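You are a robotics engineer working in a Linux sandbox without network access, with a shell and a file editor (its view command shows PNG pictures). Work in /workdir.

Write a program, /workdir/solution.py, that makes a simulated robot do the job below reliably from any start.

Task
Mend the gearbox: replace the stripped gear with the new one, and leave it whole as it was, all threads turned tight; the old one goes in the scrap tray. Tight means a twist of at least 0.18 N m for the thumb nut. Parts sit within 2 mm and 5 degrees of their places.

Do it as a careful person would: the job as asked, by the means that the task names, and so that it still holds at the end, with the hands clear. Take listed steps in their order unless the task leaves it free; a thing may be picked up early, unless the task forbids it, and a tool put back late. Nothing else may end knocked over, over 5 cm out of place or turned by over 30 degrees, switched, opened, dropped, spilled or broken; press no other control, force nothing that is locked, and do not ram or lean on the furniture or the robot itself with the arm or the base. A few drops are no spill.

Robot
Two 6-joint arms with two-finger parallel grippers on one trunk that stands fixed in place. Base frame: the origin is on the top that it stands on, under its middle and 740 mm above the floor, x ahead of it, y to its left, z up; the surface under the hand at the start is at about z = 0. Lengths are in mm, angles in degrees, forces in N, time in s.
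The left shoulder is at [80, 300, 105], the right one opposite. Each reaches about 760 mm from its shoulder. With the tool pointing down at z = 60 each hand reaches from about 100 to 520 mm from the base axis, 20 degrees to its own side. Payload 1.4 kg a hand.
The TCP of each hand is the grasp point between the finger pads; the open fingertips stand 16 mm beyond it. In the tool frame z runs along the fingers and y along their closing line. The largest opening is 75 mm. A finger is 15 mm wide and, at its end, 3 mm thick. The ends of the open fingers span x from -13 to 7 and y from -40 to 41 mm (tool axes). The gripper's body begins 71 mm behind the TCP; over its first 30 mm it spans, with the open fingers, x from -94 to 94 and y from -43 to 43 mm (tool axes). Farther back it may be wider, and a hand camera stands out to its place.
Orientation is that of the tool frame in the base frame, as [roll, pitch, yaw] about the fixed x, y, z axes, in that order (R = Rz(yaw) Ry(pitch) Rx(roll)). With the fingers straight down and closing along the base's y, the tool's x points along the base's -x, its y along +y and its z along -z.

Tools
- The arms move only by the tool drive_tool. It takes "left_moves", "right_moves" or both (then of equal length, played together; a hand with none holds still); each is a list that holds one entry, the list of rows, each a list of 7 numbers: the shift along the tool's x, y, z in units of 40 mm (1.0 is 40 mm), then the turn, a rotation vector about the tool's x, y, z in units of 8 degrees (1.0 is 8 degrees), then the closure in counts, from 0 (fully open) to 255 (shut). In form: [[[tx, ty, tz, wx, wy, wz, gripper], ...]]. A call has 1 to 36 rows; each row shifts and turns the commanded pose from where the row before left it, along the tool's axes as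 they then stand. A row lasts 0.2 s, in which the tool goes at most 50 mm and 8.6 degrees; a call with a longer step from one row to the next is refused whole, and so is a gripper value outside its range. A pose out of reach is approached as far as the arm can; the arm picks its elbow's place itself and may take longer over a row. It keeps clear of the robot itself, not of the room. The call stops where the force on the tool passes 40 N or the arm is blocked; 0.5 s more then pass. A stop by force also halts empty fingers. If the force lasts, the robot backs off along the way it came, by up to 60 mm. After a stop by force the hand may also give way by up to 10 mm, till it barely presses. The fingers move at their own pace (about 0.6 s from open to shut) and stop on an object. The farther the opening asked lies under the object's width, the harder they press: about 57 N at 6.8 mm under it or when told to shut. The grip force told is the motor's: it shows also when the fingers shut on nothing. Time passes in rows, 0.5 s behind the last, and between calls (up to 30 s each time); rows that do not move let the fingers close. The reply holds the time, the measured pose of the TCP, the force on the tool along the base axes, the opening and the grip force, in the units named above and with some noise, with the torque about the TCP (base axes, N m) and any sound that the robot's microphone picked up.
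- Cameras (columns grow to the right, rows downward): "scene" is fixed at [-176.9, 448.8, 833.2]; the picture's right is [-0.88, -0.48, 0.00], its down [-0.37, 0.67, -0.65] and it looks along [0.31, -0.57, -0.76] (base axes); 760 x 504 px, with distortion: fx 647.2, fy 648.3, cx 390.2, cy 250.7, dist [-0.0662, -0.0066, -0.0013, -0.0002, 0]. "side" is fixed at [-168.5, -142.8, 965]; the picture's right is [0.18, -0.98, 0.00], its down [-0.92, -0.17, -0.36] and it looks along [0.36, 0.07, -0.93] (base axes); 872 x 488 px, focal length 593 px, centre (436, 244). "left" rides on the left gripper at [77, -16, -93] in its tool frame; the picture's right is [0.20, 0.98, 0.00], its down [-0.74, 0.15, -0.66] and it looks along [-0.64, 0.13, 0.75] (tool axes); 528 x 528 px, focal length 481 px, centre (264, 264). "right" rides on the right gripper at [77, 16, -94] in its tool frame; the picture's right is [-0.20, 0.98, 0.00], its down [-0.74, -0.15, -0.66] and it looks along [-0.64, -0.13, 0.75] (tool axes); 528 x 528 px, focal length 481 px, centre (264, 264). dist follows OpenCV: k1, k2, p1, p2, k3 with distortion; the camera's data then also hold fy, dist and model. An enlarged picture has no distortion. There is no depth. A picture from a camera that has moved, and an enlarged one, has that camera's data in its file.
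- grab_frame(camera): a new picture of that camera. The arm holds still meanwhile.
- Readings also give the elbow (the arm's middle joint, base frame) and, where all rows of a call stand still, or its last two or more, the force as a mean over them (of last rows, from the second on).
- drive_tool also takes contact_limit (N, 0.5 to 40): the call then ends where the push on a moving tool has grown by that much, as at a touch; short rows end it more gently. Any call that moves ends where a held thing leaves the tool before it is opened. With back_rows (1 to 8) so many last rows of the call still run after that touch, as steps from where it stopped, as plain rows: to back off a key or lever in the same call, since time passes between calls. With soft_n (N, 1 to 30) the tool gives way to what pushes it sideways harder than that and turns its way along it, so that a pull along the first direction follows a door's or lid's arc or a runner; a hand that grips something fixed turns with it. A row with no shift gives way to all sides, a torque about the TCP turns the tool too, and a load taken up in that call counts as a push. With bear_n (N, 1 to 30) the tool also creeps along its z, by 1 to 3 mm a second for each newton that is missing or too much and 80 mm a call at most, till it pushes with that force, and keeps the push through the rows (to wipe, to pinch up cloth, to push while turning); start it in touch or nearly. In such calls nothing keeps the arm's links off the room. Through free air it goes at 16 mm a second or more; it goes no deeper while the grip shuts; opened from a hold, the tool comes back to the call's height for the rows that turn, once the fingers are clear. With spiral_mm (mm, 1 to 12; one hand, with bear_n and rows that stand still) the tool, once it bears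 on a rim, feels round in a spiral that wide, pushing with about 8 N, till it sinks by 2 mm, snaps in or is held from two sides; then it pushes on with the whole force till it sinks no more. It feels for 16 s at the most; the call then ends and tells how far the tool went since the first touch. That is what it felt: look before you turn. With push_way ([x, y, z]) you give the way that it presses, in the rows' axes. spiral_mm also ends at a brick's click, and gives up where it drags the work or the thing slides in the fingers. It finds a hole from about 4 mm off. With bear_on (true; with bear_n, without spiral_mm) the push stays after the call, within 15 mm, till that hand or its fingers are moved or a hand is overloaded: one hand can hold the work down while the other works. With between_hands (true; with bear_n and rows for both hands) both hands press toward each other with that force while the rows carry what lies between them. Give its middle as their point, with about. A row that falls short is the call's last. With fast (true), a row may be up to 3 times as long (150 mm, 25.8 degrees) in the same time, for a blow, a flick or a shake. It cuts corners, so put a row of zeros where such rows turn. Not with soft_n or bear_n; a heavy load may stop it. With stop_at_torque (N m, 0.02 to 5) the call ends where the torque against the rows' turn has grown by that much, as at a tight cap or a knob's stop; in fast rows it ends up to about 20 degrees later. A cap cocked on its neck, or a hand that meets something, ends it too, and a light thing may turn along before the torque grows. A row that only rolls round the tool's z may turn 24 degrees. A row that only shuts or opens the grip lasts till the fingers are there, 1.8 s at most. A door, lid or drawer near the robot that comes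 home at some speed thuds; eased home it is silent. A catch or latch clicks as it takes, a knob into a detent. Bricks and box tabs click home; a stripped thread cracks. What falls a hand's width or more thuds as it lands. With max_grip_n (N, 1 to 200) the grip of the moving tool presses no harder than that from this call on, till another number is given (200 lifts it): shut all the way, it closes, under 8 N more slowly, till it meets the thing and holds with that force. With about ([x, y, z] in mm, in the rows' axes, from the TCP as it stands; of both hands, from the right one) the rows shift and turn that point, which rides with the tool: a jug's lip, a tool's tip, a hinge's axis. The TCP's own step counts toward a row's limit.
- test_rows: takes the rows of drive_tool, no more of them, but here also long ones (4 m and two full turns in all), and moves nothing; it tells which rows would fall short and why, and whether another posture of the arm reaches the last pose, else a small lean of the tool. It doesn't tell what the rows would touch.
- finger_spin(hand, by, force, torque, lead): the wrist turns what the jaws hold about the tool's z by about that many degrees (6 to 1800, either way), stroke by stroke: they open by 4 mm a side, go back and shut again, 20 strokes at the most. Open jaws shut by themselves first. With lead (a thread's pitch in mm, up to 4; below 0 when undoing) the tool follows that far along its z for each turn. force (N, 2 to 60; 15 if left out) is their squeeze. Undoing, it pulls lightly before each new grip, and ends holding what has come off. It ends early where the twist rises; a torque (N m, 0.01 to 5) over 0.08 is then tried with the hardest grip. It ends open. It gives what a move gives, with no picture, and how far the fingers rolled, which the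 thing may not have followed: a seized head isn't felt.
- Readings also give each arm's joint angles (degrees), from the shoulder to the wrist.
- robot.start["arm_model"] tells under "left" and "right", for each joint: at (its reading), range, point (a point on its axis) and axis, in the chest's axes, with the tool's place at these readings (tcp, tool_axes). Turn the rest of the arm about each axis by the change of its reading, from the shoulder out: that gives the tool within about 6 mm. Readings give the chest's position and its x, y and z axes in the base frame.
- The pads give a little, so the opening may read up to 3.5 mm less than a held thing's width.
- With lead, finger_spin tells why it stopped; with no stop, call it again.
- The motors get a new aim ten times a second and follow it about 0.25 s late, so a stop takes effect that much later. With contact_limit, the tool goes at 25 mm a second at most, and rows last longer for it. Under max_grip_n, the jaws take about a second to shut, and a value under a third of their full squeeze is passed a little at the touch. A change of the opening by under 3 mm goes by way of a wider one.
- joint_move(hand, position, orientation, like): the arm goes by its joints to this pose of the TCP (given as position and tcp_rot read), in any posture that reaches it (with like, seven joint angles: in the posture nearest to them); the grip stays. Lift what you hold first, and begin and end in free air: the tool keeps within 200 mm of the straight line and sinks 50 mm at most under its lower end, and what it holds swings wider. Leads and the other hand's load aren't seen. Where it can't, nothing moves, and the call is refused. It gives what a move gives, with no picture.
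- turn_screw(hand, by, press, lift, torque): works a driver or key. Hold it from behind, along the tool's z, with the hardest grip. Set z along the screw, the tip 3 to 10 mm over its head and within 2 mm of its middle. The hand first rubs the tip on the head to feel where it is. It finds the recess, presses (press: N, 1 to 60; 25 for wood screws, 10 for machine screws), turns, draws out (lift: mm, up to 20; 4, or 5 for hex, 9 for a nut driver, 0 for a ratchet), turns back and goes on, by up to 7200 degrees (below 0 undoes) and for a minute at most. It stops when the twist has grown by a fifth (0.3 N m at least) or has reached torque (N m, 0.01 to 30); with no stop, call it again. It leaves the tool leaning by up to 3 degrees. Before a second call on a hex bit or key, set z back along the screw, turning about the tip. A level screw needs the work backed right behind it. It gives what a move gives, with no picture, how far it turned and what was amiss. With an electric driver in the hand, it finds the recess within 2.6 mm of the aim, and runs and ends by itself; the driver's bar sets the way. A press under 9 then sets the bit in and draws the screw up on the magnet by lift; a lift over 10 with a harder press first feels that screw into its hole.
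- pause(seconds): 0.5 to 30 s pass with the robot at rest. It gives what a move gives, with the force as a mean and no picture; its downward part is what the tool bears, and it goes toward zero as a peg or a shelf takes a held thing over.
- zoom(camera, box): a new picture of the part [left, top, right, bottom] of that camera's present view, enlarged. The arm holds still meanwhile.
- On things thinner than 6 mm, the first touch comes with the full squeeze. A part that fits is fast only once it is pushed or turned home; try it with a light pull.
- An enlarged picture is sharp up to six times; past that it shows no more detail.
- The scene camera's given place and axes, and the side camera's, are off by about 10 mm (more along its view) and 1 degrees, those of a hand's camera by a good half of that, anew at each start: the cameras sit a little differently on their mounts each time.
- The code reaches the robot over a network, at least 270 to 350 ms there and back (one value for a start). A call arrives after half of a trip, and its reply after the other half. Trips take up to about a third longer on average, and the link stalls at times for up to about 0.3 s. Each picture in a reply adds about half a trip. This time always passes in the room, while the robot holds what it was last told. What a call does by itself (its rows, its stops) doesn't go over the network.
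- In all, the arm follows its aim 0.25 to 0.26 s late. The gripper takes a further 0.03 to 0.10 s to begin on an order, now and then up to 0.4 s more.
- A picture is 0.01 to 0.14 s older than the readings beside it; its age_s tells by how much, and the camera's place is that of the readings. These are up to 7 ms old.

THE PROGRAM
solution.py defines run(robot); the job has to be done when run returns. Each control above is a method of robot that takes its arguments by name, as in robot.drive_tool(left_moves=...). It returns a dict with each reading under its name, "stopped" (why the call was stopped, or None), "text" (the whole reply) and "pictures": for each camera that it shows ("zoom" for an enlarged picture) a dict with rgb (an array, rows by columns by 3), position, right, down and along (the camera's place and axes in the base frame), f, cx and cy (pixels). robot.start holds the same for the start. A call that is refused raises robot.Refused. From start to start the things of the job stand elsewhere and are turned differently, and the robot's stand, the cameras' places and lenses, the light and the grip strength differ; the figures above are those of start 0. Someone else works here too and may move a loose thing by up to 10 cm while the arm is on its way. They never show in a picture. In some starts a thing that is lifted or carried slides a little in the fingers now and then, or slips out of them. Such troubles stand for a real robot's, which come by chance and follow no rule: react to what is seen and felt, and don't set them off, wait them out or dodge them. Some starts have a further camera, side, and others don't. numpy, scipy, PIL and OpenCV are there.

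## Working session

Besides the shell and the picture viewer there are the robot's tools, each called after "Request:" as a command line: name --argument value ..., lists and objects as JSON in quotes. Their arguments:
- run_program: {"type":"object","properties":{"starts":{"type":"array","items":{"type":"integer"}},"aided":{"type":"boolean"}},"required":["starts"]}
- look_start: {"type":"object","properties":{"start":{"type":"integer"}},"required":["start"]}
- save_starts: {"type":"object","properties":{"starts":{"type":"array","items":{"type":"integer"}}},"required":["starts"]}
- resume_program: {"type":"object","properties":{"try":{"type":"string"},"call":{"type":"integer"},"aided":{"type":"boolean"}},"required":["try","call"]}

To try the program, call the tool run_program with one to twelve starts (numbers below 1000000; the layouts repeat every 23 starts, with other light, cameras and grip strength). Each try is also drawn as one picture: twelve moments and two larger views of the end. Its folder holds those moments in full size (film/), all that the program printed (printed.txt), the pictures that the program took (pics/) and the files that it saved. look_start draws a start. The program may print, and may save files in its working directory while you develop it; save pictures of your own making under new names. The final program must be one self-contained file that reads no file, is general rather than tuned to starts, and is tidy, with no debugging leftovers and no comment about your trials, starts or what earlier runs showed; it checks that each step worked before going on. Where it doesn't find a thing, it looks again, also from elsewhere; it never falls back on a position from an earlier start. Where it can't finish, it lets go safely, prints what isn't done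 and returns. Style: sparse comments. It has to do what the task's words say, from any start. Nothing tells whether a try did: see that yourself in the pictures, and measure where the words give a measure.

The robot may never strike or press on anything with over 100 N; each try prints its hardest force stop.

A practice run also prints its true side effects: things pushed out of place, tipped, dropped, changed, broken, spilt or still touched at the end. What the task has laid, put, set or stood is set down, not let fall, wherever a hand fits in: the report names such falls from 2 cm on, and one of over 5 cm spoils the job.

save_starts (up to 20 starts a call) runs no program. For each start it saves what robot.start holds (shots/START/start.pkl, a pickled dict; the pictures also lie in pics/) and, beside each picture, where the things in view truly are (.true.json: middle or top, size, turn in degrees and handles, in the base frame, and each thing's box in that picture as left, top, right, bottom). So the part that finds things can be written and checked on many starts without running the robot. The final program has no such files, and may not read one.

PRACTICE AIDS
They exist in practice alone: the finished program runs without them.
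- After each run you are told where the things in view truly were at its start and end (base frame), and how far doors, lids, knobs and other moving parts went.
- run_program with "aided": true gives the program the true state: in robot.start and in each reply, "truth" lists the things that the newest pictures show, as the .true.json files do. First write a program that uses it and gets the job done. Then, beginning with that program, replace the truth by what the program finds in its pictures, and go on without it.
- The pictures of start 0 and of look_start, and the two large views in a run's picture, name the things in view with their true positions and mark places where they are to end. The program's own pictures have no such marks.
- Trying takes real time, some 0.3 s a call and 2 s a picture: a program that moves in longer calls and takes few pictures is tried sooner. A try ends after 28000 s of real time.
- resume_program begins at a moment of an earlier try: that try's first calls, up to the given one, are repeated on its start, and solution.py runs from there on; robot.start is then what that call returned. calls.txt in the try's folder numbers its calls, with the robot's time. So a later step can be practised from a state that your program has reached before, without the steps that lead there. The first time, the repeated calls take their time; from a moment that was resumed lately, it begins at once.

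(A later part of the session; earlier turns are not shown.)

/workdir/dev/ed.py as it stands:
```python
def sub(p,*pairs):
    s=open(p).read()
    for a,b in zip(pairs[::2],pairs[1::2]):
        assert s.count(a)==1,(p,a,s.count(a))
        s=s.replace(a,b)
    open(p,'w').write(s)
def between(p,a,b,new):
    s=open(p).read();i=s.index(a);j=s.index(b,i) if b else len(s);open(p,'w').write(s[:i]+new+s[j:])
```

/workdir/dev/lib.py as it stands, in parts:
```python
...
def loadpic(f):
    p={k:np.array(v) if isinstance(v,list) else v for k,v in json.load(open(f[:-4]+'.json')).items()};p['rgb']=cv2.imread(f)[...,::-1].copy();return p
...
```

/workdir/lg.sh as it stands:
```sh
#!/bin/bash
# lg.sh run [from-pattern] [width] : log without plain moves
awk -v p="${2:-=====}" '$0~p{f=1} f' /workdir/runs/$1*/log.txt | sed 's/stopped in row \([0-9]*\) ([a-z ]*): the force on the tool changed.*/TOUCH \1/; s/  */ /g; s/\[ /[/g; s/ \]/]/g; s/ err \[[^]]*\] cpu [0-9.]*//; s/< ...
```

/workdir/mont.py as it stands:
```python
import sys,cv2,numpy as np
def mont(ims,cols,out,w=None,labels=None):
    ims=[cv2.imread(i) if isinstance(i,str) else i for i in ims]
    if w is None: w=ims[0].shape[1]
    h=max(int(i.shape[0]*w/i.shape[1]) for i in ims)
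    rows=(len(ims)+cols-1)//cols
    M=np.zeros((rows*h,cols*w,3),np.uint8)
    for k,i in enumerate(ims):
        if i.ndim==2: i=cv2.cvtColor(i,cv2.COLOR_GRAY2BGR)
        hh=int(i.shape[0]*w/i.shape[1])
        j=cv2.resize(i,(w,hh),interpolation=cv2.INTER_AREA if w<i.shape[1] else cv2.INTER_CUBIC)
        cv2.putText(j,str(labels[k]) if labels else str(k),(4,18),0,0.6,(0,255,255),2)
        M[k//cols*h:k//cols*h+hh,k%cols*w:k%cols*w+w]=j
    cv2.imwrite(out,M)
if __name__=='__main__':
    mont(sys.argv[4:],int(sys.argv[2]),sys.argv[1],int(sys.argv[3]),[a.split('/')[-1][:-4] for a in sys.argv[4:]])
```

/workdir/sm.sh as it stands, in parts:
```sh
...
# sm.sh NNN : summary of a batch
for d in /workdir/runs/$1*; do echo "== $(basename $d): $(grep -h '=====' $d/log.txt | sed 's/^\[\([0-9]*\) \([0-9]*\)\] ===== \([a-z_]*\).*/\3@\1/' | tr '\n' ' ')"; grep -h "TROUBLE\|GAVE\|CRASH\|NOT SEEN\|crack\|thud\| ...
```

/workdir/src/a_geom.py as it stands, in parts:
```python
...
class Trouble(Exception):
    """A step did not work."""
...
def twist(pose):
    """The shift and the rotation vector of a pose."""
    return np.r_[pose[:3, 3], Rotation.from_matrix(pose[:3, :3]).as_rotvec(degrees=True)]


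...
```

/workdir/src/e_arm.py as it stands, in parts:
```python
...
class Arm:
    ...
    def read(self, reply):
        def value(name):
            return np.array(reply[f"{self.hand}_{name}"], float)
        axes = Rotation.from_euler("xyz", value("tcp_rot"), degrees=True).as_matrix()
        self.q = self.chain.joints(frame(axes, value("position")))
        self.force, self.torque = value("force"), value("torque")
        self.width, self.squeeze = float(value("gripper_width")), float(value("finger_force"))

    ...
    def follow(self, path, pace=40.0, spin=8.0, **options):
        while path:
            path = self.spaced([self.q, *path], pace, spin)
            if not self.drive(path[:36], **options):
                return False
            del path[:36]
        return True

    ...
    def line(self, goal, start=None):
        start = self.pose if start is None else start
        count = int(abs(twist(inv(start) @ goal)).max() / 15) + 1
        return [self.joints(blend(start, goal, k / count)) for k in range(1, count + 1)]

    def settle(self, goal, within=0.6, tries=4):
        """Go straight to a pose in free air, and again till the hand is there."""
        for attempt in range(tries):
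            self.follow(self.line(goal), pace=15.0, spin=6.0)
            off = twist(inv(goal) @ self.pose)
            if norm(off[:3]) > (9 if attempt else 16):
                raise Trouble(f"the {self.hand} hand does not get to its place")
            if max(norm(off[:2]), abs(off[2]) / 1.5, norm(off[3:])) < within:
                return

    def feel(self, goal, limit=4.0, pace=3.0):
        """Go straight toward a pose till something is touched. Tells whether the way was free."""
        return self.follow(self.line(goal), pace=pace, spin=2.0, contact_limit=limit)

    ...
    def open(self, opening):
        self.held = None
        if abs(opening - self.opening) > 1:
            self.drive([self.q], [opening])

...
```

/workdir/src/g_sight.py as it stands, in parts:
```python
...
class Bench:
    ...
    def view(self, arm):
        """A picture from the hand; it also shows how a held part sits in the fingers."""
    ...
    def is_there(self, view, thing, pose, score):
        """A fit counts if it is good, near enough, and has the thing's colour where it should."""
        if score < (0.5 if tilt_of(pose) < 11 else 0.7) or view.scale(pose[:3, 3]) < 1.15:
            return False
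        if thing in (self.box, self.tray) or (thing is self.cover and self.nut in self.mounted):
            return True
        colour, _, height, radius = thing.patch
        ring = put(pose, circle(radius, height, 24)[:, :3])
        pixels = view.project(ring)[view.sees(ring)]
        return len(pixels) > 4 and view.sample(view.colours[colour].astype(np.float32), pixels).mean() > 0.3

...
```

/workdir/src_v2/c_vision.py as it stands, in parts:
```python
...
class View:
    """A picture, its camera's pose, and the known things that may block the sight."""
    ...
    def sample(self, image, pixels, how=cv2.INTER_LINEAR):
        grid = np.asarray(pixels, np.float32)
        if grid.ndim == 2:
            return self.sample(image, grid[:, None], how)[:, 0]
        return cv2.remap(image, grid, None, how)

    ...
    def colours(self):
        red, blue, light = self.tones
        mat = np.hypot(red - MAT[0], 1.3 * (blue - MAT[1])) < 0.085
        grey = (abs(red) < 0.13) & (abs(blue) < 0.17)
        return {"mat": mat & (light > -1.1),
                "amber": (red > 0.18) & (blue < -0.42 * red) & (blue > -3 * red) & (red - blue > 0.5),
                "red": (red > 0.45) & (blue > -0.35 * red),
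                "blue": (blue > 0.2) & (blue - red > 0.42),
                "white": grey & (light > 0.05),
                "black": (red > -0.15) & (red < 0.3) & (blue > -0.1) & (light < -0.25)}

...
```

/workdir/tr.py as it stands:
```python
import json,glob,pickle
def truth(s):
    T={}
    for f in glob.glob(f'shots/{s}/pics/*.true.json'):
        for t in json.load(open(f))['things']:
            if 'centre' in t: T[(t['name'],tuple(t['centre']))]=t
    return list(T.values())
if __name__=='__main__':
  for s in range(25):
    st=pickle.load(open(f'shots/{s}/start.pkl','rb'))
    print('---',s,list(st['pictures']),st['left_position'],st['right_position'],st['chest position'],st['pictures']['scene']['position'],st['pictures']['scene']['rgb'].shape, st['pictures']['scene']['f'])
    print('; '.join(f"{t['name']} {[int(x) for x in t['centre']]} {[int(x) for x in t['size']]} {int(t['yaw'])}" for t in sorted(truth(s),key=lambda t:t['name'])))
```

```bash
cd /workdir && ls runs/026_start15/pics | grep png | tr '\n' ' ' | cut -c1-900; echo; grep -n "grab" runs/026_start15/calls.txt | sed -n 28,36p; ./lg.sh 026_start16 "^.13[4-9] " 170 | grep -v "route\|ranked" | head -60
```

```text
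000_left.png 000_right.png 000_scene.png 000_side.png 002_left.png 005_right.png 006_scene.png 007_side.png 012_left.png 017_left.png 021_left.png 026_left.png 033_left.png 035_left.png 038_left.png 040_left.png 041_left.png 054_left.png 064_left.png 074_left.png 083_left.png 096_left.png 105_left.png 111_left.png 115_left.png 120_left.png 129_left.png 130_scene.png 131_side.png 136_left.png 142_left.png 146_left.png 152_left.png 157_left.png 163_left.png 164_scene.png 165_side.png 172_right.png 181_left.png 184_left.png 192_right.png 200_left.png 203_left.png 211_right.png 218_left.png 220_left.png 228_right.png 236_left.png 238_left.png 246_right.png 253_left.png 256_left.png 264_right.png 271_left.png 274_left.png 282_right.png 290_left.png 293_left.png 300_right.png 308_left.png 311_left.png 318_right.png 326_left.png 328_left.png 335_right.png 343_left.png 346_left.png 353_right.png

118:118 219.6 s grab_frame
124:124 228.2 s grab_frame
128:128 234.9 s grab_frame
133:133 242.8 s grab_frame
134:134 243.5 s grab_frame
135:135 244.1 s grab_frame
142:142 252.2 s grab_frame
150:150 266.6 s grab_frame
153:153 269.7 s grab_frame
[134 234] look l stripped gear [205.5 387.5 3.7 1. -0.8 -32.] 0.82
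[134 234] ===== fit_new_gear call 134 real 270
[136 234] hints new gear [209. -159.] [209. -159.] [209. -159.] [-23. 43.] [-23. 43.]
[139 238] l travel<approach<park 4 p [216.4 432.3 175.7] F [-0.6 -0.1 -0.4] Tz 0.03 w 33.5 0.1
[142 241] r travel<approach<go 9 p [197.1 -122.5 149.5] F [-0.4 -0.7 0.5] Tz -0.01 w 75.0 0.0
[143 241] look r new gear [222.1 -148.5 1.6 -0.9 -0.1 12.9] 0.85
[144 243] r open<pick_up<fetch<fit 1 p [196.2 -123.1 148.9] F [-0.7 0.2 0.5] Tz 0.04 w 38.0 0.1
[147 248] r travel<approach<go 16 p [226.8 -142.6 64.1] F [0.1 0. 0.2] Tz -0.04 w 38.0 0.1
[148 248] look r new gear [217.3 -146.8 -1.2 -0.3 -0.5 15.9] 0.91
[149 250] r settle<pick_up 2 p [224.4 -143.9 40.1] F [0.7 1.2 0.] Tz -0.05 w 38.0 0.2
[150 251] r settle<pick_up 1 p [222. -143.9 39.9] F [-0.1 0.5 0.7] Tz 0.03 w 38.0 0.0
[150 251] settled [0.6 -0.1 0.4 0. 0. 0.1]
[151 251] look r new gear [216.6 -147.1 -0.6 -0.2 -0.4 16.3] 0.89
[152 253] r settle<pick_up 1 p [220.8 -146.3 26.1] F [-0.1 1. 0.] Tz 0.02 w 38.0 0.1
[152 253] settled [0.2 -0.7 -0.4 0. -0.3 -0.]
[153 254] r shut<pick_up<fetch<fit 2 p [220.5 -146.4 25.7] F [-0.4 0.4 -0.1] Tz 0.0 w 16.8 34.0
[154 255] r pick_up<fetch<fit 2 p [222.2 -141.5 46.] F [0.2 0.2 -0.8] Tz 0.03 w 16.8 33.9
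[155 255] grip new gear [-0. -0.1 -25.9 -0.2 -0.1 -43.9]
[155 255] spots (2.6, 70.0, -30.0) (3.2, 50.0, -90.0) (3.3, 70.0, 70.0)
[158 261] r travel<approach<go 18 p [56. -87.2 75.4] F [-0.1 0. 0.4] Tz 0.0 w 16.8 34.0
[159 262] r set_down<lay_aside<fetch 2 p [54.1 -86.6 50.5] F [-0.5 0. -0.4] Tz 0.0 w 16.8 34.1
[160 265] r feel<set_down<lay_aside 11 contact_limit=4.0 p [54.2 -87.6 33.2] F [0.7 -0.8 0.2] Tz 0.01 w 16.8 34.7 TOUCH 8
[161 266] r feel<set_down<lay_aside 5 contact_limit=4.0 p [54.4 -87.7 33.2] F [0.3 0. 1.5] Tz -0.02 w 16.8 33.8 TOUCH 2
[162 267] r open<set_down<lay_aside<fetch 1 p [54. -87.2 33.3] F [-0.5 -0.1 -0.1] Tz 0.0 w 33.9 0.0
[163 268] r rise<set_down<lay_aside 3 p [54.4 -86.3 67.4] F [-0.6 -1. -0.7] Tz 0.0 w 33.9 0.0
[164 268] look r new gear [50.4 -92.3 3.5 0.3 -0.8 160.3] 0.93
[165 270] l open<pick_up<fetch<fit 1 p [216.4 432.3 175.7] F [0.6 0.4 -0.6] Tz 0.01 w 37.5 0.0
[168 278] r travel<approach<park 31 p [214.9 -432.1 177.2] F [-0.3 0.6 -0.4] Tz -0.01 w 33.9 0.0
[171 285] l travel<approach<go 25 p [43.7 -100.7 67.8] F [0.8 0. 0.3] Tz 0.0 w 37.5 0.1
[172 285] look l new gear [55.2 -108. 2.4 0.2 0.3 158.2] 0.92
[172 285] TROUBLE Moved the new gear was not where it had been pick_up<fetch<fit<fit_new_gear<attempt
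[175 288] l travel<approach<go 2 p [47. -117.5 64.9] F [1. 1.7 0.] Tz 0.0 w 37.5 0.0
[176 288] look l new gear [55.1 -107.7 2.1 0.3 0.4 158.2] 0.94
[177 290] l settle<pick_up 2 p [51.4 -113.9 44.8] F [-0.1 -1.3 0.6] Tz 0.0 w 37.5 0.0
[177 290] settled [-0.4 0.6 0.8 0.3 0.2 0.2]
[178 290] not there new gear [55.3 -108.1 2.5 0.5 0.5 158.3] 0.91
[178 290] not there new gear [55.3 -108.1 2.5 0.5 0.5 0.8] 0.9
[178 290] not there new gear [-137.8 -208.2 3. 2.6 2.1 16.6] 0.23
[178 290] look l new gear NOT SEEN 0.23
[179 291] r open<gaze<find<pick_up 1 p [214.8 -431.8 177.5] F [0.7 0.3 -0.7] Tz -0.01 w 75.3 0.1
[182 298] l travel<approach<park 26 p [215.9 430.3 175.7] F [0.1 0. -0.1] Tz 0.0 w 37.5 0.1
[185 303] r travel<approach<go 13 p [22.7 -110.4 145.5] F [-0.1 -0.1 0.2] Tz 0.01 w 75.3 0.0
[186 303] look r new gear [53.5 -94.2 3.4 0.2 -0.7 159.7] 0.88
[186 303] TROUBLE Moved the new gear was not where it had been pick_up<fetch<fit<fit_new_gear<attempt
[189 308] r travel<approach<park 13 p [215.7 -429.5 178.] F [0.3 -0.4 1.] Tz 0.02 w 75.3 0.1
[192 315] l travel<approach<go 25 p [50.3 -106.4 65.8] F [-0.1 -0.7 0.1] Tz 0.03 w 37.5 0.0
[193 315] look l new gear [55.5 -107.9 1.8 0.2 0.4 158.3] 0.93
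[193 315] TROUBLE Moved the new gear was not where it had been pick_up<fetch<fit<fit_new_gear<attempt
[196 318] l travel<approach<go 2 p [47.3 -116.1 64.5] F [-0.3 -1.5 0.3] Tz 0.04 w 37.5 0.0
[197 318] look l new gear [54.1 -108. 1.7 0.2 0.4 158.1] 0.93
[198 319] l settle<pick_up 2 p [48.2 -115.5 47.7] F [0.4 -1.2 0.1] Tz 0.0 w 37.5 0.1
[199 320] l settle<pick_up 1 p [50.4 -114. 44.5] F [-0.2 -0.8 -1.1] Tz 0.01 w 37.5 0.0
[199 320] settled [-0.1 0.4 1.3 0.2 0.2 0.1]
[200 320] not there new gear [55.6 -107.8 1.7 0.3 0.3 158.3] 0.9
[200 320] not there new gear [55.6 -107.8 1.7 0.3 0.3 23.3] 0.9
[200 320] not there new gear [-141.1 -214.1 -3.5 1.8 0.6 16.9] 0.24
[200 320] look l new gear NOT SEEN 0.24
[203 328] l travel<approach<park 26 p [219.7 429.6 175.5] F [0.8 -0.7 0.6] Tz 0.0 w 37.5 0.1
[206 332] r travel<approach<go 13 p [19.2 -111.2 146.] F [0.1 -0.3 -0.8] Tz 0.01 w 75.3 0.1
[207 332] look r new gear [54.3 -94.6 2.3 0.3 -0.6 159.5] 0.9
```

```bash
cd /workdir && ls runs/026_start16/pics | grep png | tr '\n' ' ' | cut -c480-900; cat > /tmp/t.py <<'E'
exec(open('dev/lib.py').read())
fs=['runs/026_start15/pics/184_left.png']+sorted(glob.glob('runs/026_start16/pics/2[01]*_left.png'))[1:3]
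print(fs)
ims=[]
for f in fs:
    v=View(loadpic(f)); c=v.colours
    m=np.zeros_like(v.rgb); m[c['mat']]=(0,120,0); m[c['white']]=(255,255,255); m[c['amber']]=(0,160,255); m[c['black']]=(80,80,80)
    ims.append(np.vstack([v.rgb[...,::-1],m]))
cv2.imwrite('/tmp/a.png',np.hstack(ims))
E
python3 /tmp/t.py
```

```text
ide.png 173_right.png 179_right.png 182_right.png 186_right.png 196_right.png 205_left.png 209_left.png 211_left.png 220_right.png 228_left.png 232_left.png 235_left.png 243_right.png 250_left.png 255_left.png 258_left.png 265_right.png 273_left.png 277_left.png 280_left.png 288_right.png 295_left.png 299_left.png 302_left.png 309_right.png 317_left.png 320_left.png 327_right.png 335_left.png 338_left.png 345_right.pn
['runs/026_start15/pics/184_left.png', 'runs/026_start16/pics/209_left.png', 'runs/026_start16/pics/211_left.png']
```

View /tmp/a.png

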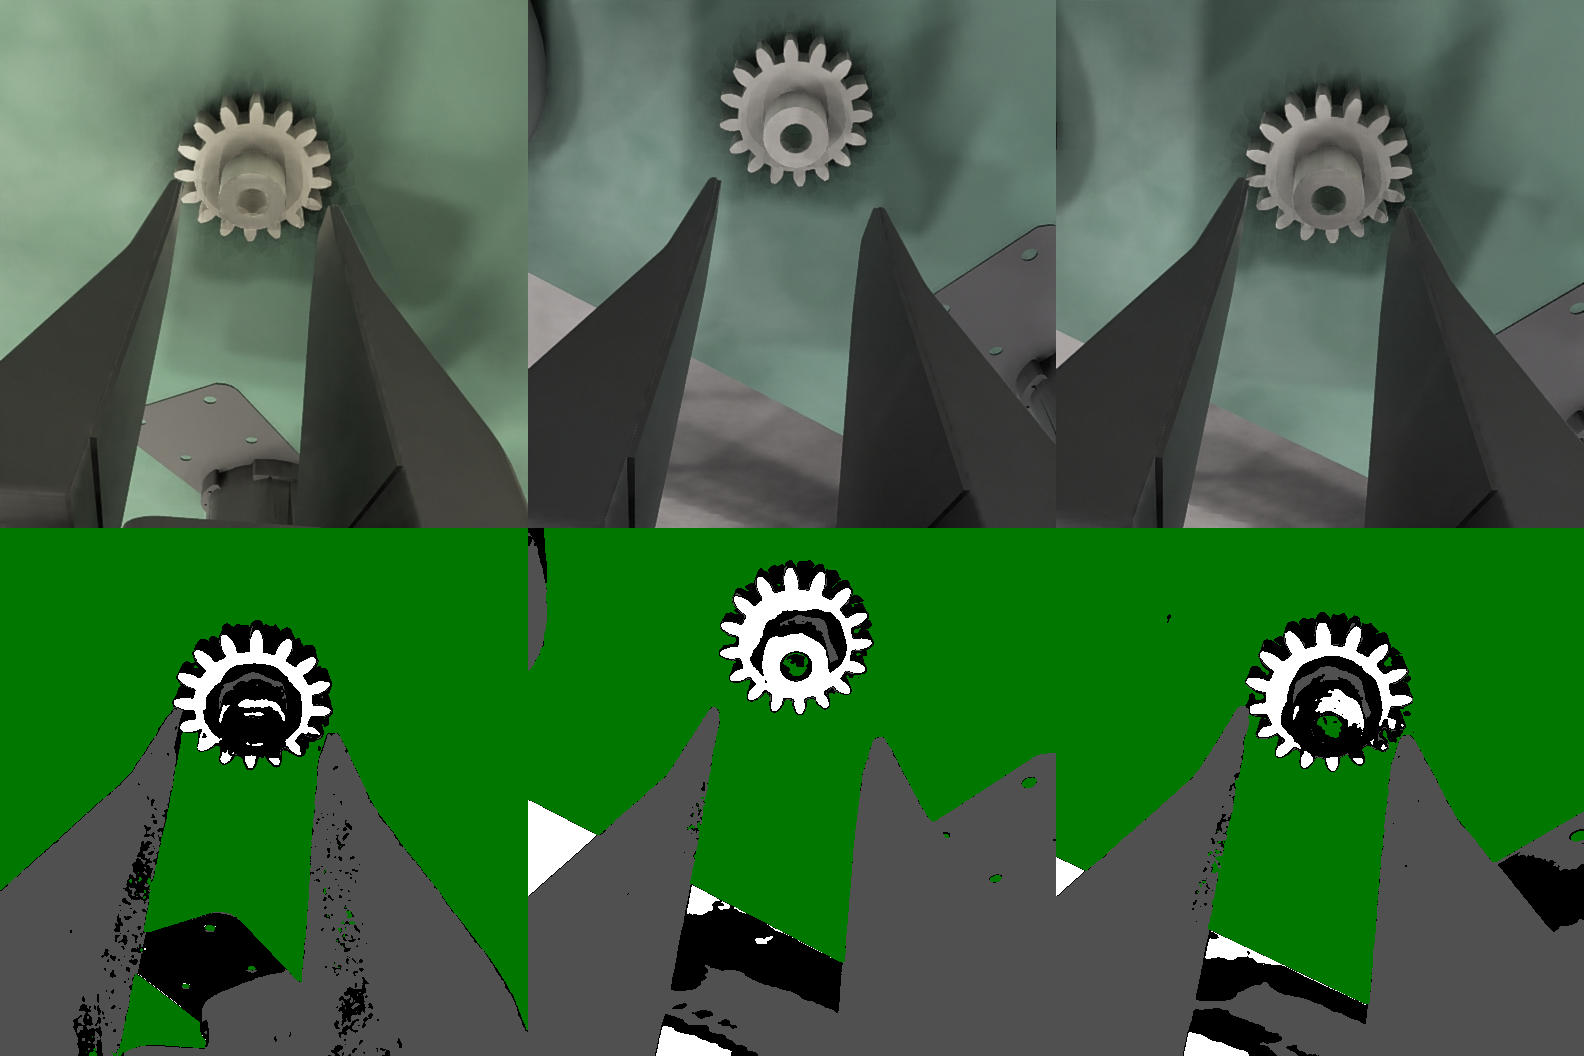

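```bash
cd /workdir && ./lg.sh 026_start20 "remove_nut" 190 | grep -v "route\|ranked" | head -120
```

```text
[26 31] ===== remove_nut call 26 real 26
[27 33] r open<straddle_nut<unscrew<remove_nut 1 p [145.4 -484.1 174.7] F [-0.3 -0.4 -0.5] Tz -0.03 w 47.8 0.0
[30 41] r travel<approach<go 23 p [176.8 -18.4 126.7] F [0.2 -1. 0.3] Tz 0.01 w 47.8 0.1
[31 41] look r gearbox [177.6 8.4 0.2 -0.1 -0.1 -136.7] 0.69
[32 45] r straddle_nut<unscrew<remove_nut 10 p [177.7 12.4 130.1] F [-0.1 0.4 0.1] Tz -0.03 w 47.8 0.1
[33 45] look r gearbox [176.8 8. 0.8 0.1 -0.1 -135.8] 0.79
[34 49] r straddle_nut<unscrew<remove_nut 10 p [178.1 12.5 130.5] F [-0.6 -1.9 -0.5] Tz 0.04 w 47.8 0.0
[35 49] look r gearbox [177.3 6.9 -0.5 0. -0.1 -136.7] 0.79
[36 53] r straddle_nut<unscrew<remove_nut 10 p [178.5 11.5 128.8] F [0.6 1.3 0.7] Tz 0.02 w 47.8 0.0
[37 53] look r gearbox [178. 5.2 -0.8 -0.1 0. -137.] 0.78
[38 53] look r gearbox [177.7 5.1 -0.4 -0.1 0. -137.] 0.78
[38 53] seat thumb nut [0.2 -0. 84. -0.5 0. -0.] 0.78
[39 56] r settle<straddle_nut 2 p [181.2 12. 106.8] F [0.2 0.4 1.1] Tz 0.0 w 47.8 0.0
[40 57] r settle<straddle_nut 1 p [181.1 13.6 104.1] F [1.2 1.2 -0.1] Tz -0.03 w 47.8 0.0
[41 58] r settle<straddle_nut 1 p [181.5 13.1 105.2] F [-1.2 -1.7 -0.1] Tz -0.01 w 47.8 0.1
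[41 58] settled [-0.3 0.2 -0.1 0.1 -0.2 -0.1]
[42 60] r shut<straddle_nut<unscrew<remove_nut 2 p [181. 13.8 105.4] F [-0.9 -2.3 -0.2] Tz -0.04 w 30.5 56.1
[43 62] r turn_nut<unscrew<remove_nut<attempt 8 fast=True p [178.2 10.8 107.7] F [-2.7 5.1 8.3] Tz -0.06 w 30.5 56.2
[44 66] r regrip<unscrew<remove_nut<attempt 10 fast=True p [182.7 13.5 103.6] F [-0.7 2.6 1.3] Tz 0.03 w 30.7 56.4
[45 68] r turn_nut<unscrew<remove_nut<attempt 8 fast=True p [178.2 10.7 105.2] F [-3.9 0.9 10.9] Tz -0.06 w 30.6 56.3
[46 72] r regrip<unscrew<remove_nut<attempt 10 fast=True p [184.1 15. 103.9] F [-0.1 3.1 1.4] Tz 0.04 w 30.9 56.9
[47 75] r turn_nut<unscrew<remove_nut<attempt 8 fast=True p [180.3 5. 105.6] F [-1.8 -7. 4.3] Tz -0.07 w 30.9 56.9
[48 78] r regrip<unscrew<remove_nut<attempt 10 fast=True p [193.9 17.3 105.6] F [5.2 0.2 1.] Tz 0.06 w 24.9 5.8
[48 78] TROUBLE Slipped the thumb nut slipped out of the fingers drive<regrip<unscrew<remove_nut<attempt
[49 79] r open<back_off<attempt 1 p [189.9 18.8 106.1] F [1.7 -0.8 0.] Tz -0.01 w 36.8 0.9
[50 81] r rise<back_off<attempt 3 p [187.8 18.6 132.2] F [0.4 -1.7 -0.9] Tz 0.01 w 37.1 0.1
[51 82] r open<gaze<trace<attempt 1 p [187.1 20. 132.2] F [-0.7 -0.4 0.] Tz -0.01 w 75.0 0.2
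[54 85] r travel<approach<go 6 p [166.7 -26. 168.5] F [0.6 0.3 1.5] Tz 0.01 w 75.0 0.1
[55 85] look r gearbox [180.3 -2. 1.2 0.3 0.3 -129.6] 0.72
[55 85] seat thumb nut [0.1 -0.1 84.1 0.2 0.1 -0.] 0.72
[56 88] r open<straddle_nut<unscrew<remove_nut 1 p [166.4 -25.6 168.6] F [-0.8 -0.8 0.1] Tz 0.03 w 48.0 0.0
[59 90] r travel<approach<go 2 p [182.4 7.5 127.2] F [-0.7 -2. -0.4] Tz 0.03 w 48.0 0.1
[60 90] look r gearbox [180. -2.2 0.3 0. 0.2 -129.4] 0.77
[61 94] r straddle_nut<unscrew<remove_nut 10 p [183.1 5.4 130.6] F [0.9 1.3 -0.1] Tz -0.01 w 48.0 0.2
[62 94] look r gearbox [180. -2. 0.5 -0.1 -0. -129.5] 0.75
[63 98] r straddle_nut<unscrew<remove_nut 10 p [181.8 6. 131.5] F [0.1 0.1 0.1] Tz 0.0 w 48.0 0.0
[64 98] look r gearbox [180.9 -2.6 0.2 0. 0.1 -129.9] 0.78
[65 102] r straddle_nut<unscrew<remove_nut 10 p [185.9 5.4 129.8] F [0.5 1.4 0.6] Tz 0.01 w 48.0 0.1
[66 102] look r gearbox [180.6 -2.7 -0.2 0.3 -0.1 -130.1] 0.8
[67 102] look r gearbox [180.6 -2.7 -0.1 0.2 -0.1 -130.] 0.8
[67 102] seat thumb nut [0.2 -0.1 84.4 0. 0.2 -0.] 0.8
[68 105] r settle<straddle_nut 2 p [186.5 6.1 107.8] F [0.3 0.1 0.2] Tz -0.01 w 48.0 0.0
[69 106] r settle<straddle_nut 1 p [187. 5.3 106.1] F [0.5 0.5 1.] Tz -0.02 w 48.0 0.1
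[69 106] settled [0.1 -0.5 0.6 0.1 0.2 0.1]
[70 108] r shut<straddle_nut<unscrew<remove_nut 2 p [187.1 5.8 105.8] F [0.9 1. 0.6] Tz -0.02 w 30.5 56.3
[71 110] r turn_nut<unscrew<remove_nut<attempt 8 fast=True p [182.2 4.8 106.3] F [-2.9 0.7 4.3] Tz -0.06 w 30.5 56.1
[72 114] r regrip<unscrew<remove_nut<attempt 10 fast=True p [188.2 6.5 105.6] F [-0.4 0.7 -0.7] Tz -0.02 w 30.8 56.3
[73 117] r turn_nut<unscrew<remove_nut<attempt 8 fast=True p [182. 4.4 106.4] F [-2.6 0.4 5.3] Tz -0.06 w 30.8 56.4
[74 120] r regrip<unscrew<remove_nut<attempt 10 fast=True p [190.8 6.6 106.4] F [-0.7 -0.9 -1.] Tz 0.04 w 30.8 56.0
[75 123] r turn_nut<unscrew<remove_nut<attempt 8 fast=True p [181.6 2.1 107.3] F [-4.1 -0.8 3.3] Tz -0.08 w 30.8 56.7
[76 127] r regrip<unscrew<remove_nut<attempt 10 fast=True p [195. 6.5 106.6] F [0.9 -0.8 -0.7] Tz -0.01 w 28.9 33.3
[77 127] grip thumb nut [-10.1 0.3 -18.3 2.4 -1.1 0.]
[77 127] look r gearbox [180.6 -4.6 -0.1 0.3 -0.1 -126.6] 0.77 sits [0.6 -0.4 85.9 -0.2 0.3 143.6]
[77 127] seat thumb nut [0.3 -0.1 85.5 0. 0. -0.] 0.77
[78 130] r turn_nut<unscrew<remove_nut<attempt 8 fast=True p [173.1 4.9 107.7] F [1.4 -0.9 1.3] Tz -0.06 w 28.6 31.5
[79 134] r regrip<unscrew<remove_nut<attempt 10 fast=True p [187.3 3.9 106.8] F [2.3 -0.7 0.5] Tz 0.06 w 30.6 56.2
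[80 137] r turn_nut<unscrew<remove_nut<attempt 8 fast=True p [183.4 2.4 108.] F [-0.5 -3.3 -0.7] Tz -0.07 w 30.6 56.7
[81 140] r regrip<unscrew<remove_nut<attempt 10 fast=True p [189.7 4.8 106.5] F [1.5 -0.1 1.6] Tz 0.01 w 30.1 44.9
[82 142] r turn_nut<unscrew<remove_nut<attempt 8 fast=True p [181.3 2.5 108.] F [-2. -1.9 0.7] Tz -0.05 w 30.1 44.9
[83 146] r regrip<unscrew<remove_nut<attempt 10 fast=True p [192.7 5.8 107.3] F [0.7 -5. 0.6] Tz 0.05 w 30.1 45.0
[84 146] grip thumb nut [-7.8 0.3 -17.8 1.8 -0.3 -0.]
[84 146] look r gearbox [180.7 -4.7 -0.1 0.3 -0.1 -126.7] 0.77 sits [0.9 -0.5 87.2 -0.2 0.2 143.9]
[84 146] seat thumb nut [0.4 -0. 86.5 0.1 -0.1 -0.] 0.77
[85 149] r turn_nut<unscrew<remove_nut<attempt 8 fast=True p [175.1 4.7 108.7] F [0.9 -0.6 0.3] Tz -0.02 w 30.0 44.0
[86 153] r regrip<unscrew<remove_nut<attempt 10 fast=True p [189.8 5.3 106.6] F [3.3 -2.4 0.] Tz 0.01 w 30.8 56.5
[87 156] r turn_nut<unscrew<remove_nut<attempt 8 fast=True p [179.7 3.3 107.8] F [-0.6 0.4 4.1] Tz -0.06 w 30.2 55.5
[88 159] r regrip<unscrew<remove_nut<attempt 10 fast=True p [188.8 5.2 108.6] F [1.1 -3.2 -1.4] Tz 0.04 w 30.5 56.9
[89 162] r turn_nut<unscrew<remove_nut<attempt 8 fast=True p [182.4 2.8 109.3] F [-2.3 -3.7 0.6] Tz -0.05 w 30.9 56.4
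[90 165] r regrip<unscrew<remove_nut<attempt 10 fast=True p [191.3 5.9 108.5] F [0.3 -0.8 0.5] Tz 0.05 w 30.0 45.3
[91 165] grip thumb nut [-5.8 -0.2 -18. 1.2 -0.1 0.]
[91 165] look r gearbox [181.1 -4.1 0. 0.2 -0.1 -127.1] 0.77 sits [0.8 -0.2 88.1 -0.2 0. 144.4]
[91 165] seat thumb nut [0.4 0.2 87.5 0. -0.2 -0.] 0.77
[92 168] r turn_nut<unscrew<remove_nut<attempt 8 fast=True p [176.8 4.1 109.7] F [0.5 -1.3 -0.2] Tz -0.06 w 30.0 45.6
[93 172] r regrip<unscrew<remove_nut<attempt 10 fast=True p [188.4 5. 108.6] F [1. -3.8 0.3] Tz 0.01 w 31.0 55.9
[94 175] r turn_nut<unscrew<remove_nut<attempt 8 fast=True p [181.5 4.1 109.6] F [-1.6 -1.9 2.3] Tz -0.07 w 30.8 56.5
[95 178] r regrip<unscrew<remove_nut<attempt 10 fast=True p [187.1 5.9 108.5] F [1.4 -2. -0.8] Tz 0.05 w 30.6 56.3
[96 181] r turn_nut<unscrew<remove_nut<attempt 8 fast=True p [181.8 3.8 109.4] F [-0.7 0.7 3.9] Tz -0.03 w 30.6 56.0
[97 184] r regrip<unscrew<remove_nut<attempt 10 fast=True p [189.3 6.5 110.8] F [1.3 1. 2.] Tz 0.06 w 29.6 45.2
[98 184] grip thumb nut [-4. -0.2 -19.1 0.7 0.2 -0.]
[98 184] look r gearbox [181. -3.3 -0.2 0.4 -0.2 -128.2] 0.75 sits [1. -0.4 89.6 -0.2 -0.4 144.7]
[98 184] seat thumb nut [0.4 0.1 88.7 0.3 -0.6 -0.] 0.75
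[99 188] r turn_nut<unscrew<remove_nut<attempt 8 fast=True p [178.9 5. 111.5] F [0.2 -1.2 3.6] Tz -0.01 w 29.6 45.3
[100 190] r feel<comes_off<unscrew 6 contact_limit=5.0 p [178.3 10.2 117.7] F [0. 0.3 -0.2] Tz 0.01 w 29.6 45.4
[101 191] r feel<draw_up<unscrew 2 contact_limit=9.0 p [179.9 6.1 119.3] F [-1.3 -0.8 -0.9] Tz -0.01 w 29.6 44.9
[102 191] grip thumb nut [-2.9 -0.6 -19.9 -3.6 1.6 0.]
[102 191] spots (0.9, 250.0, -250.0) (0.9, 250.0, -250.0) (0.9, 250.0, -250.0)
[102 191] spots (0.7, 90.0, 50.0) (1.1, 260.0, -370.0) (1.2, 170.0, -140.0)
[105 196] r travel<approach<go 11 p [91.4 62.8 65.8] F [-0.9 1.7 -0.3] Tz 0.0 w 29.6 44.5
[106 197] r set_down<lay_aside<put_aside 2 p [91.6 65.2 42.1] F [0.1 0.4 0.4] Tz -0.01 w 29.6 45.2
[107 200] r feel<set_down<lay_aside 11 contact_limit=4.0 p [92.4 64.4 22.] F [0.1 -0.3 0.1] Tz -0.01 w 29.6 45.2 TOUCH 9
[108 201] r open<set_down<lay_aside<put_aside 1 p [90.5 64.9 22.1] F [-0.2 0.9 1.6] Tz 0.02 w 47.9 0.1
[109 202] r rise<set_down<lay_aside 3 p [91.4 64.4 56.3] F [-0.1 -1.9 -0.6] Tz 0.01 w 48.1 0.1
[110 202] look r thumb nut [90.9 48.7 2.4 0.1 0.6 79.9] 0.81
[110 202] ===== remove_cover call 110 real 236
[111 204] r open<lift_off<remove_cover<attempt 1 p [92.8 64.5 56.9] F [-0.2 -0.7 0.9] Tz -0.04 w 40.1 0.0
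[114 207] r travel<approach<go 7 p [181.8 6.2 118.3] F [-0.1 2. 0.6] Tz -0.02 w 40.1 0.1
[115 207] look r gearbox [182.4 -4.9 0.7 -0.5 0.1 -128.] 0.76
[116 209] r settle<lift_off 1 p [184. 3.2 105.3] F [0.4 1.9 -0.3] Tz 0.02 w 40.1 0.0
[117 210] r settle<lift_off 1 p [184.6 3.3 104.7] F [-0.5 1.2 0.1] Tz 0.01 w 40.1 0.1
[117 210] settled [0.6 0.2 0.4 -0.1 -0.1 0.]
[118 210] look r gearbox [181.7 -4.8 0.3 -0.3 0. -127.9] 0.75
[119 213] r settle<lift_off 1 p [184.8 3.8 91.6] F [-0.1 1.4 3.2] Tz 0.0 w 40.0 0.0
[119 213] settled [0.5 -0. -0.4 0.3 -0.1 -0.1]
[120 215] r shut<lift_off<remove_cover<attempt 2 p [184.7 2.8 91.3] F [-0.5 -0.7 0.5] Tz -0.05 w 24.3 55.2
[121 217] r feel<draw_up<lift_off 7 contact_limit=9.0 p [183.9 4.4 121.4] F [0.3 0.3 -1.8] Tz -0.01 w 24.3 56.0
[122 217] grip cover [1.7 -0.2 -21.9 -0.3 -0.4 102.2]
[122 217] spots (0.9, 250.0, -250.0) (0.9, 250.0, -250.0) (0.9, 250.0, -250.0)
[125 223] r travel<approach<go 16 p [258.5 -246.7 67.6] F [0.9 -0.4 -0.5] Tz 0.03 w 24.3 56.4
[126 224] r set_down<lay_aside<put_aside 2 p [258.4 -246.3 43.3] F [-0.6 0.8 -1.3] Tz 0.0 w 24.3 56.6
[127 227] r feel<set_down<lay_aside 11 contact_limit=4.0 p [257.8 -247. 20.5] F [-0.1 0.5 -0.4] Tz 0.02 w 24.2 56.1 TOUCH 9
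[128 228] r open<set_down<lay_aside<put_aside 1 p [258.4 -246.7 21.3] F [0.5 -0.3 -0.3] Tz -0.01 w 42.3 0.1
[129 229] r rise<set_down<lay_aside 3 p [258.3 -247. 55.7] F [0.8 -0.5 -1.1] Tz -0.01 w 42.3 0.0
[130 229] look r cover [250.5 -251.6 -1.1 0.2 0.9 120.1] 0.85
[130 229] ===== scrap_old_gear call 130 real 259
[132 229] hints scrap tray [203. 366.] [199. 366.] [203. 366.] [199. 366.] [199. 366.] [200. 363.]
[135 234] r travel<approach<park 8 p [216.6 -429.7 175.1] F [-0.4 0.5 -1.1] Tz -0.02 w 42.3 0.1
[138 237] l travel<approach<go 4 p [165.2 327.3 143.2] F [-0.1 0.6 -0.2] Tz 0.0 w 74.9 0.1
[139 237] look l scrap tray [207.5 382.9 0. 0. 0. 87.7] 0.95
[140 239] r open<lift_off<scrap_old_gear<attempt 1 p [216.6 -429.8 175.5] F [-0.4 0. -0.4] Tz 0.02 w 32.1 0.1
[143 241] l travel<approach<park 4 p [217.9 428.7 176.9] F [-0.4 -0.5 -1.1] Tz 0.01 w 74.9 0.1
```

```bash
cd /workdir && for s in 8 17 5; do echo == $s; grep -B7 "TROUBLE Slipped the thumb" runs/026_start$s/log.txt | sed 's/  */ /g; s/<[a-z_<]*//; s/ err \[[^]]*\]//' | cut -c1-140 | head -18; done; echo; for s in 0 11 14 15 16; do echo == $s; grep "regrip\|turn_nut<unscrew" runs/026_start$s/log.txt | sed 's/  */ /g; s/<[a-z_<]*//' | cut -c1-110 | head -8; done
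```

```text
== 8
[289 479] seat thumb nut [ 0.3 0.1 85.9 -0.4 -0. -0. ] 0.8
[290 482] r turn_nut 8 fast=True stop_at_torque=0.16 p [139.4 -58.9 111.9] F [ 5.3 1. 14. ] Tz 0.04 w 30.0 57.9
[291 486] r regrip 10 fast=True p [125.1 -54.7 108.6] F [ 2.7 -0.6 0.9] Tz 0.0 w 30.2 58.7
[292 491] r turn_nut 20 fast=False stop_at_torque=0.16 p [138.5 -58.6 109.9] F [ 6.6 1.5 12.2] Tz 0.06 w 30.2 57.8
[293 495] r regrip 10 fast=True p [120.7 -52.2 109.3] F [ 5.3 -0.2 1.2] Tz 0.0 w 29.1 57.6
[294 501] r turn_nut 20 fast=False stop_at_torque=0.16 p [142. -57.8 110.1] F [10.9 -1.8 16. ] Tz 0.07 w 28.9 55.9
[295 505] r regrip 10 fast=True p [ 99.3 -62.7 108.8] F [ 0.2 -1.2 0.3] Tz -0.01 w 23.8 0.0
[295 505] TROUBLE Slipped the thumb nut slipped out of the fingers drive
== 17
[266 414] l shut 2 p [216.2 118.6 108.2] F [-1.9 -1.5 -0.5] Tz 0.02 w 29.9 56.1
[267 417] l turn_nut 8 fast=True stop_at_torque=0.16 p [215.3 118.7 108.2] F [-1.6 -2.7 6.8] Tz 0.04 w 29.9 56.4
[268 421] l regrip 10 fast=True p [217.8 117.8 107.7] F [0.6 0.7 0.3] Tz 0.02 w 29.9 56.0
[269 424] l turn_nut 8 fast=True stop_at_torque=0.16 p [213.7 118.2 107.6] F [-0.3 0.5 6.2] Tz 0.03 w 29.9 56.4
[270 428] l regrip 10 fast=True p [221.3 117.1 107.1] F [0.3 0.3 1.8] Tz 0.01 w 29.9 56.4
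[271 432] l turn_nut 8 fast=True stop_at_torque=0.16 p [211.2 117.5 106.9] F [-6.7 -2.4 6.3] Tz 0.03 w 29.9 55.4
[272 436] l regrip 10 fast=True p [231. 114.2 107.2] F [-0.8 0.5 -0.5] Tz 0.02 w 26.6 0.1 stopped in row 10 (left hand): the held thing left
[272 436] TROUBLE Slipped the thumb nut slipped out of the fingers drive
== 5
[254 380] settled [ 0.4 0.1 0.4 -0. -0. 0.2]
[255 381] r shut 2 p [ 257.7 -597.8 20. ] F [0.2 0.2 0.2] Tz 0.01 w 30.7 57.1
[256 382] r pick_up 2 p [ 261.9 -600.3 40.1] F [0.3 0.3 1. ] Tz -0.01 w 30.7 56.7
[257 382] grip thumb nut [ -0.4 -0.2 -19.4 0. 0.5 -9.6]
[257 382] ranked r 42 [2.6 2.7 2.9 3. ] [-40. 5. 99. 73. 92. 56.] cpu 0.2
[258 382] route z 81 96 110 124 137 125 worst 0.5 cpu 0.3
[260 387] r travel 8 p [ 298.1 -478.4 132.8] F [-1.3 0.5 -0.6] Tz -0.03 w 23.3 0.1 stopped in row 8 (right hand): the held thing left the to
[260 387] TROUBLE Slipped the thumb nut slipped out of the fingers drive

== 0
[39 54] r turn_nut 8 fast=True p [117.9 -80.7 104. ] F [0.8 4. 5. ] Tz -0.03 w 30.7 56.2
[40 58] r regrip 10 fast=True p [121.6 -79.5 101.2] F [2.1 3.3 1.2] Tz 0.04 w 30.6 56.3
[41 60] r turn_nut 8 fast=True p [118.4 -81.2 104.1] F [-1.8 0.3 0.9] Tz -0.05 w 30.6 56.0
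[42 64] r regrip 10 fast=True p [122.2 -79.1 101.7] F [-0.5 1.6 1. ] Tz 0.04 w 30.3 55.6
[43 66] r turn_nut 8 fast=True p [118.8 -81.2 104.3] F [-1. 0.2 2.2] Tz -0.02 w 29.9 56.2
[44 70] r regrip 10 fast=True p [122.1 -79.1 102.8] F [1. 2.5 1.8] Tz -0.02 w 29.9 56.2
[46 73] r turn_nut 8 fast=True p [118.4 -81.3 105.2] F [2.9 1. 2.1] Tz -0.01 w 29.9 56.3
[47 77] r regrip 10 fast=True p [121.9 -79.2 103.9] F [-0.2 -1.7 -0.8] Tz -0.01 w 30.4 56.4
== 11
[39 53] l turn_nut 8 fast=True p [153.5 149.2 104.1] F [ 3.6 1.6 -1.5] Tz -0.05 w 30.4 56.3
[40 57] l regrip 10 fast=True p [151. 150.8 103.9] F [-1.7 1.4 0.6] Tz 0.02 w 30.2 56.7
[41 60] l turn_nut 8 fast=True p [154.6 149.7 105. ] F [ 1.5 -2.4 -1.6] Tz -0.05 w 30.2 56.0
[42 63] l regrip 10 fast=True p [150.8 149.2 103.7] F [-1.4 -0.6 0.6] Tz 0.0 w 29.7 56.4
[43 66] l turn_nut 8 fast=True p [154.8 151. 105.1] F [ 3.1 0.2 -0.8] Tz -0.02 w 29.6 55.5
[44 70] l regrip 10 fast=True p [150. 147.1 105.1] F [-1.5 0. 0.9] Tz 0.03 w 30.1 56.6
[46 73] l turn_nut 8 fast=True p [157. 152.5 106.4] F [ 0.2 0.1 -1.7] Tz 0.05 w 30.1 55.4
[47 77] l regrip 10 fast=True p [151.2 150.4 105.5] F [-1.4 -1. -0.2] Tz 0.02 w 30.5 56.3
== 14
[39 54] l turn_nut 8 fast=True p [193.9 53.1 105. ] F [ 1.1 -1.8 0.3] Tz -0.05 w 31.2 49.7
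[40 58] l regrip 10 fast=True p [191.5 50.4 107.2] F [1.4 2.4 0.1] Tz -0.01 w 31.2 50.0
[41 60] l turn_nut 8 fast=True p [192.6 52.2 106.2] F [ 2. -2.9 -0.1] Tz -0.03 w 31.2 49.7
[42 64] l regrip 10 fast=True p [191.4 50.8 107.1] F [ 0.9 -1.7 1.9] Tz 0.04 w 30.4 49.3
[43 67] l turn_nut 8 fast=True p [192.7 52.1 106.3] F [ 3.6 -3.9 0. ] Tz -0.02 w 30.4 49.5
[44 70] l regrip 10 fast=True p [191.8 51.2 106.4] F [0.3 2.3 0.3] Tz 0.06 w 30.3 39.2
[46 74] l turn_nut 8 fast=True p [192.6 51.7 105.5] F [ 0.2 -2.5 0.4] Tz -0.06 w 30.3 39.6
[47 77] l regrip 10 fast=True p [191.2 50.5 107.7] F [1.6 1.7 0.5] Tz 0.01 w 30.5 44.7
== 15
[37 55] l turn_nut 8 fast=True p [131.4 119.4 106.4] F [-0.3 1.1 -2.6] Tz -0.03 w 30.2 45.7
[38 59] l regrip 10 fast=True p [131.2 127.4 106.1] F [ 1.1 -2.1 1. ] Tz 0.03 w 30.2 57.1
[39 62] l turn_nut 8 fast=True p [130.3 120.1 107.6] F [ 0.5 -1. -5.3] Tz -0.06 w 30.2 57.4
[40 65] l regrip 10 fast=True p [131.1 127.2 106.9] F [ 1.3 -2.9 0.1] Tz 0.03 w 30.6 57.5
[41 68] l turn_nut 8 fast=True p [130.4 119.4 108.8] F [-0.9 -0.3 -7. ] Tz -0.05 w 30.5 57.5
[42 72] l regrip 10 fast=True p [131.9 127.4 106.5] F [-0.9 2.7 0.4] Tz 0.02 w 30.5 57.3
[44 75] l turn_nut 8 fast=True p [128.5 119.3 108.6] F [ 1. 2.4 -3.9] Tz -0.05 w 30.5 57.0
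[45 79] l regrip 10 fast=True p [130.1 127.3 107.6] F [-0.3 -2.6 0.5] Tz 0.04 w 30.1 56.5
== 16
[40 53] l turn_nut 8 fast=True p [148.8 13.6 106.3] F [-1.8 -1.7 -1.9] Tz -0.04 w 30.7 49.4
[41 57] l regrip 10 fast=True p [147.1 13.9 105.6] F [ 0.2 -1.2 1.1] Tz 0.08 w 30.6 49.1
[42 59] l turn_nut 8 fast=True p [149.4 14. 107.4] F [-1.6 -0.7 -3. ] Tz -0.01 w 30.6 49.5
[43 63] l regrip 10 fast=True p [146.2 14. 105.9] F [ 0.3 -0.5 1.1] Tz 0.02 w 30.0 49.0
[44 66] l turn_nut 8 fast=True p [148.7 13.7 107.5] F [ 0. -1.9 0.2] Tz 0.02 w 30.0 48.9
[45 69] l regrip 10 fast=True p [147.8 14.7 106.1] F [-1.5 3.3 -0.6] Tz -0.04 w 30.5 49.8
[47 73] l turn_nut 8 fast=True p [147.1 12.6 108.1] F [ 0.9 -2. 0.4] Tz -0.04 w 30.4 48.9
[48 76] l regrip 10 fast=True p [146.3 10.9 106.6] F [ 1.7 -1.1 2.1] Tz 0.07 w 30.5 49.9
```

```bash
cd /workdir && cat dev/ed.py; cp -r src src_v3; cat > /tmp/e.py <<'E'
exec(open('dev/ed.py').read())
sub('src/c_vision.py','''                "white": grey & (light > 0.05),''','''                "grey": grey,
                "white": grey & (light > 0.05),''')
sub('src/g_sight.py','''        return len(pixels) > 4 and view.sample(view.colours[colour].astype(np.float32), pixels).mean() > 0.3''',
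'''        mask = view.colours["grey" if colour == "white" else colour]  # the hand casts a shadow
        return len(pixels) > 4 and view.sample(mask.astype(np.float32), pixels).mean() > 0.3''')
between('src/e_arm.py','    def settle(','    def feel(','''    def settle(self, goal, within=0.6, tries=4):
        """Go straight to a pose in free air, and again till the hand is there."""
        for attempt in range(tries):
            off = twist(inv(goal) @ self.pose)
            if max(norm(off[:2]), abs(off[2]) / 1.5, norm(off[3:])) < within:
                return
            self.follow(self.line(goal), pace=15.0, spin=6.0)
            if norm((goal - self.pose)[:3, 3]) > (9 if attempt else 16):
                raise Trouble(f"the {self.hand} hand does not get to its place")

''')
E
python3 /tmp/e.py; sed -n '/def settle/,/def rise/p' src/e_arm.py
```

```text
def sub(p,*pairs):
    s=open(p).read()
    for a,b in zip(pairs[::2],pairs[1::2]):
        assert s.count(a)==1,(p,a,s.count(a))
        s=s.replace(a,b)
    open(p,'w').write(s)
def between(p,a,b,new):
    s=open(p).read();i=s.index(a);j=s.index(b,i) if b else len(s);open(p,'w').write(s[:i]+new+s[j:])
    def settle(self, goal, within=0.6, tries=4):
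        """Go straight to a pose in free air, and again till the hand is there."""
        for attempt in range(tries):
            off = twist(inv(goal) @ self.pose)
            if max(norm(off[:2]), abs(off[2]) / 1.5, norm(off[3:])) < within:
                return
            self.follow(self.line(goal), pace=15.0, spin=6.0)
            if norm((goal - self.pose)[:3, 3]) > (9 if attempt else 16):
                raise Trouble(f"the {self.hand} hand does not get to its place")

    def feel(self, goal, limit=4.0, pace=3.0):
        """Go straight toward a pose till something is touched. Tells whether the way was free."""
        return self.follow(self.line(goal), pace=pace, spin=2.0, contact_limit=limit)

    def rise(self, height):
```

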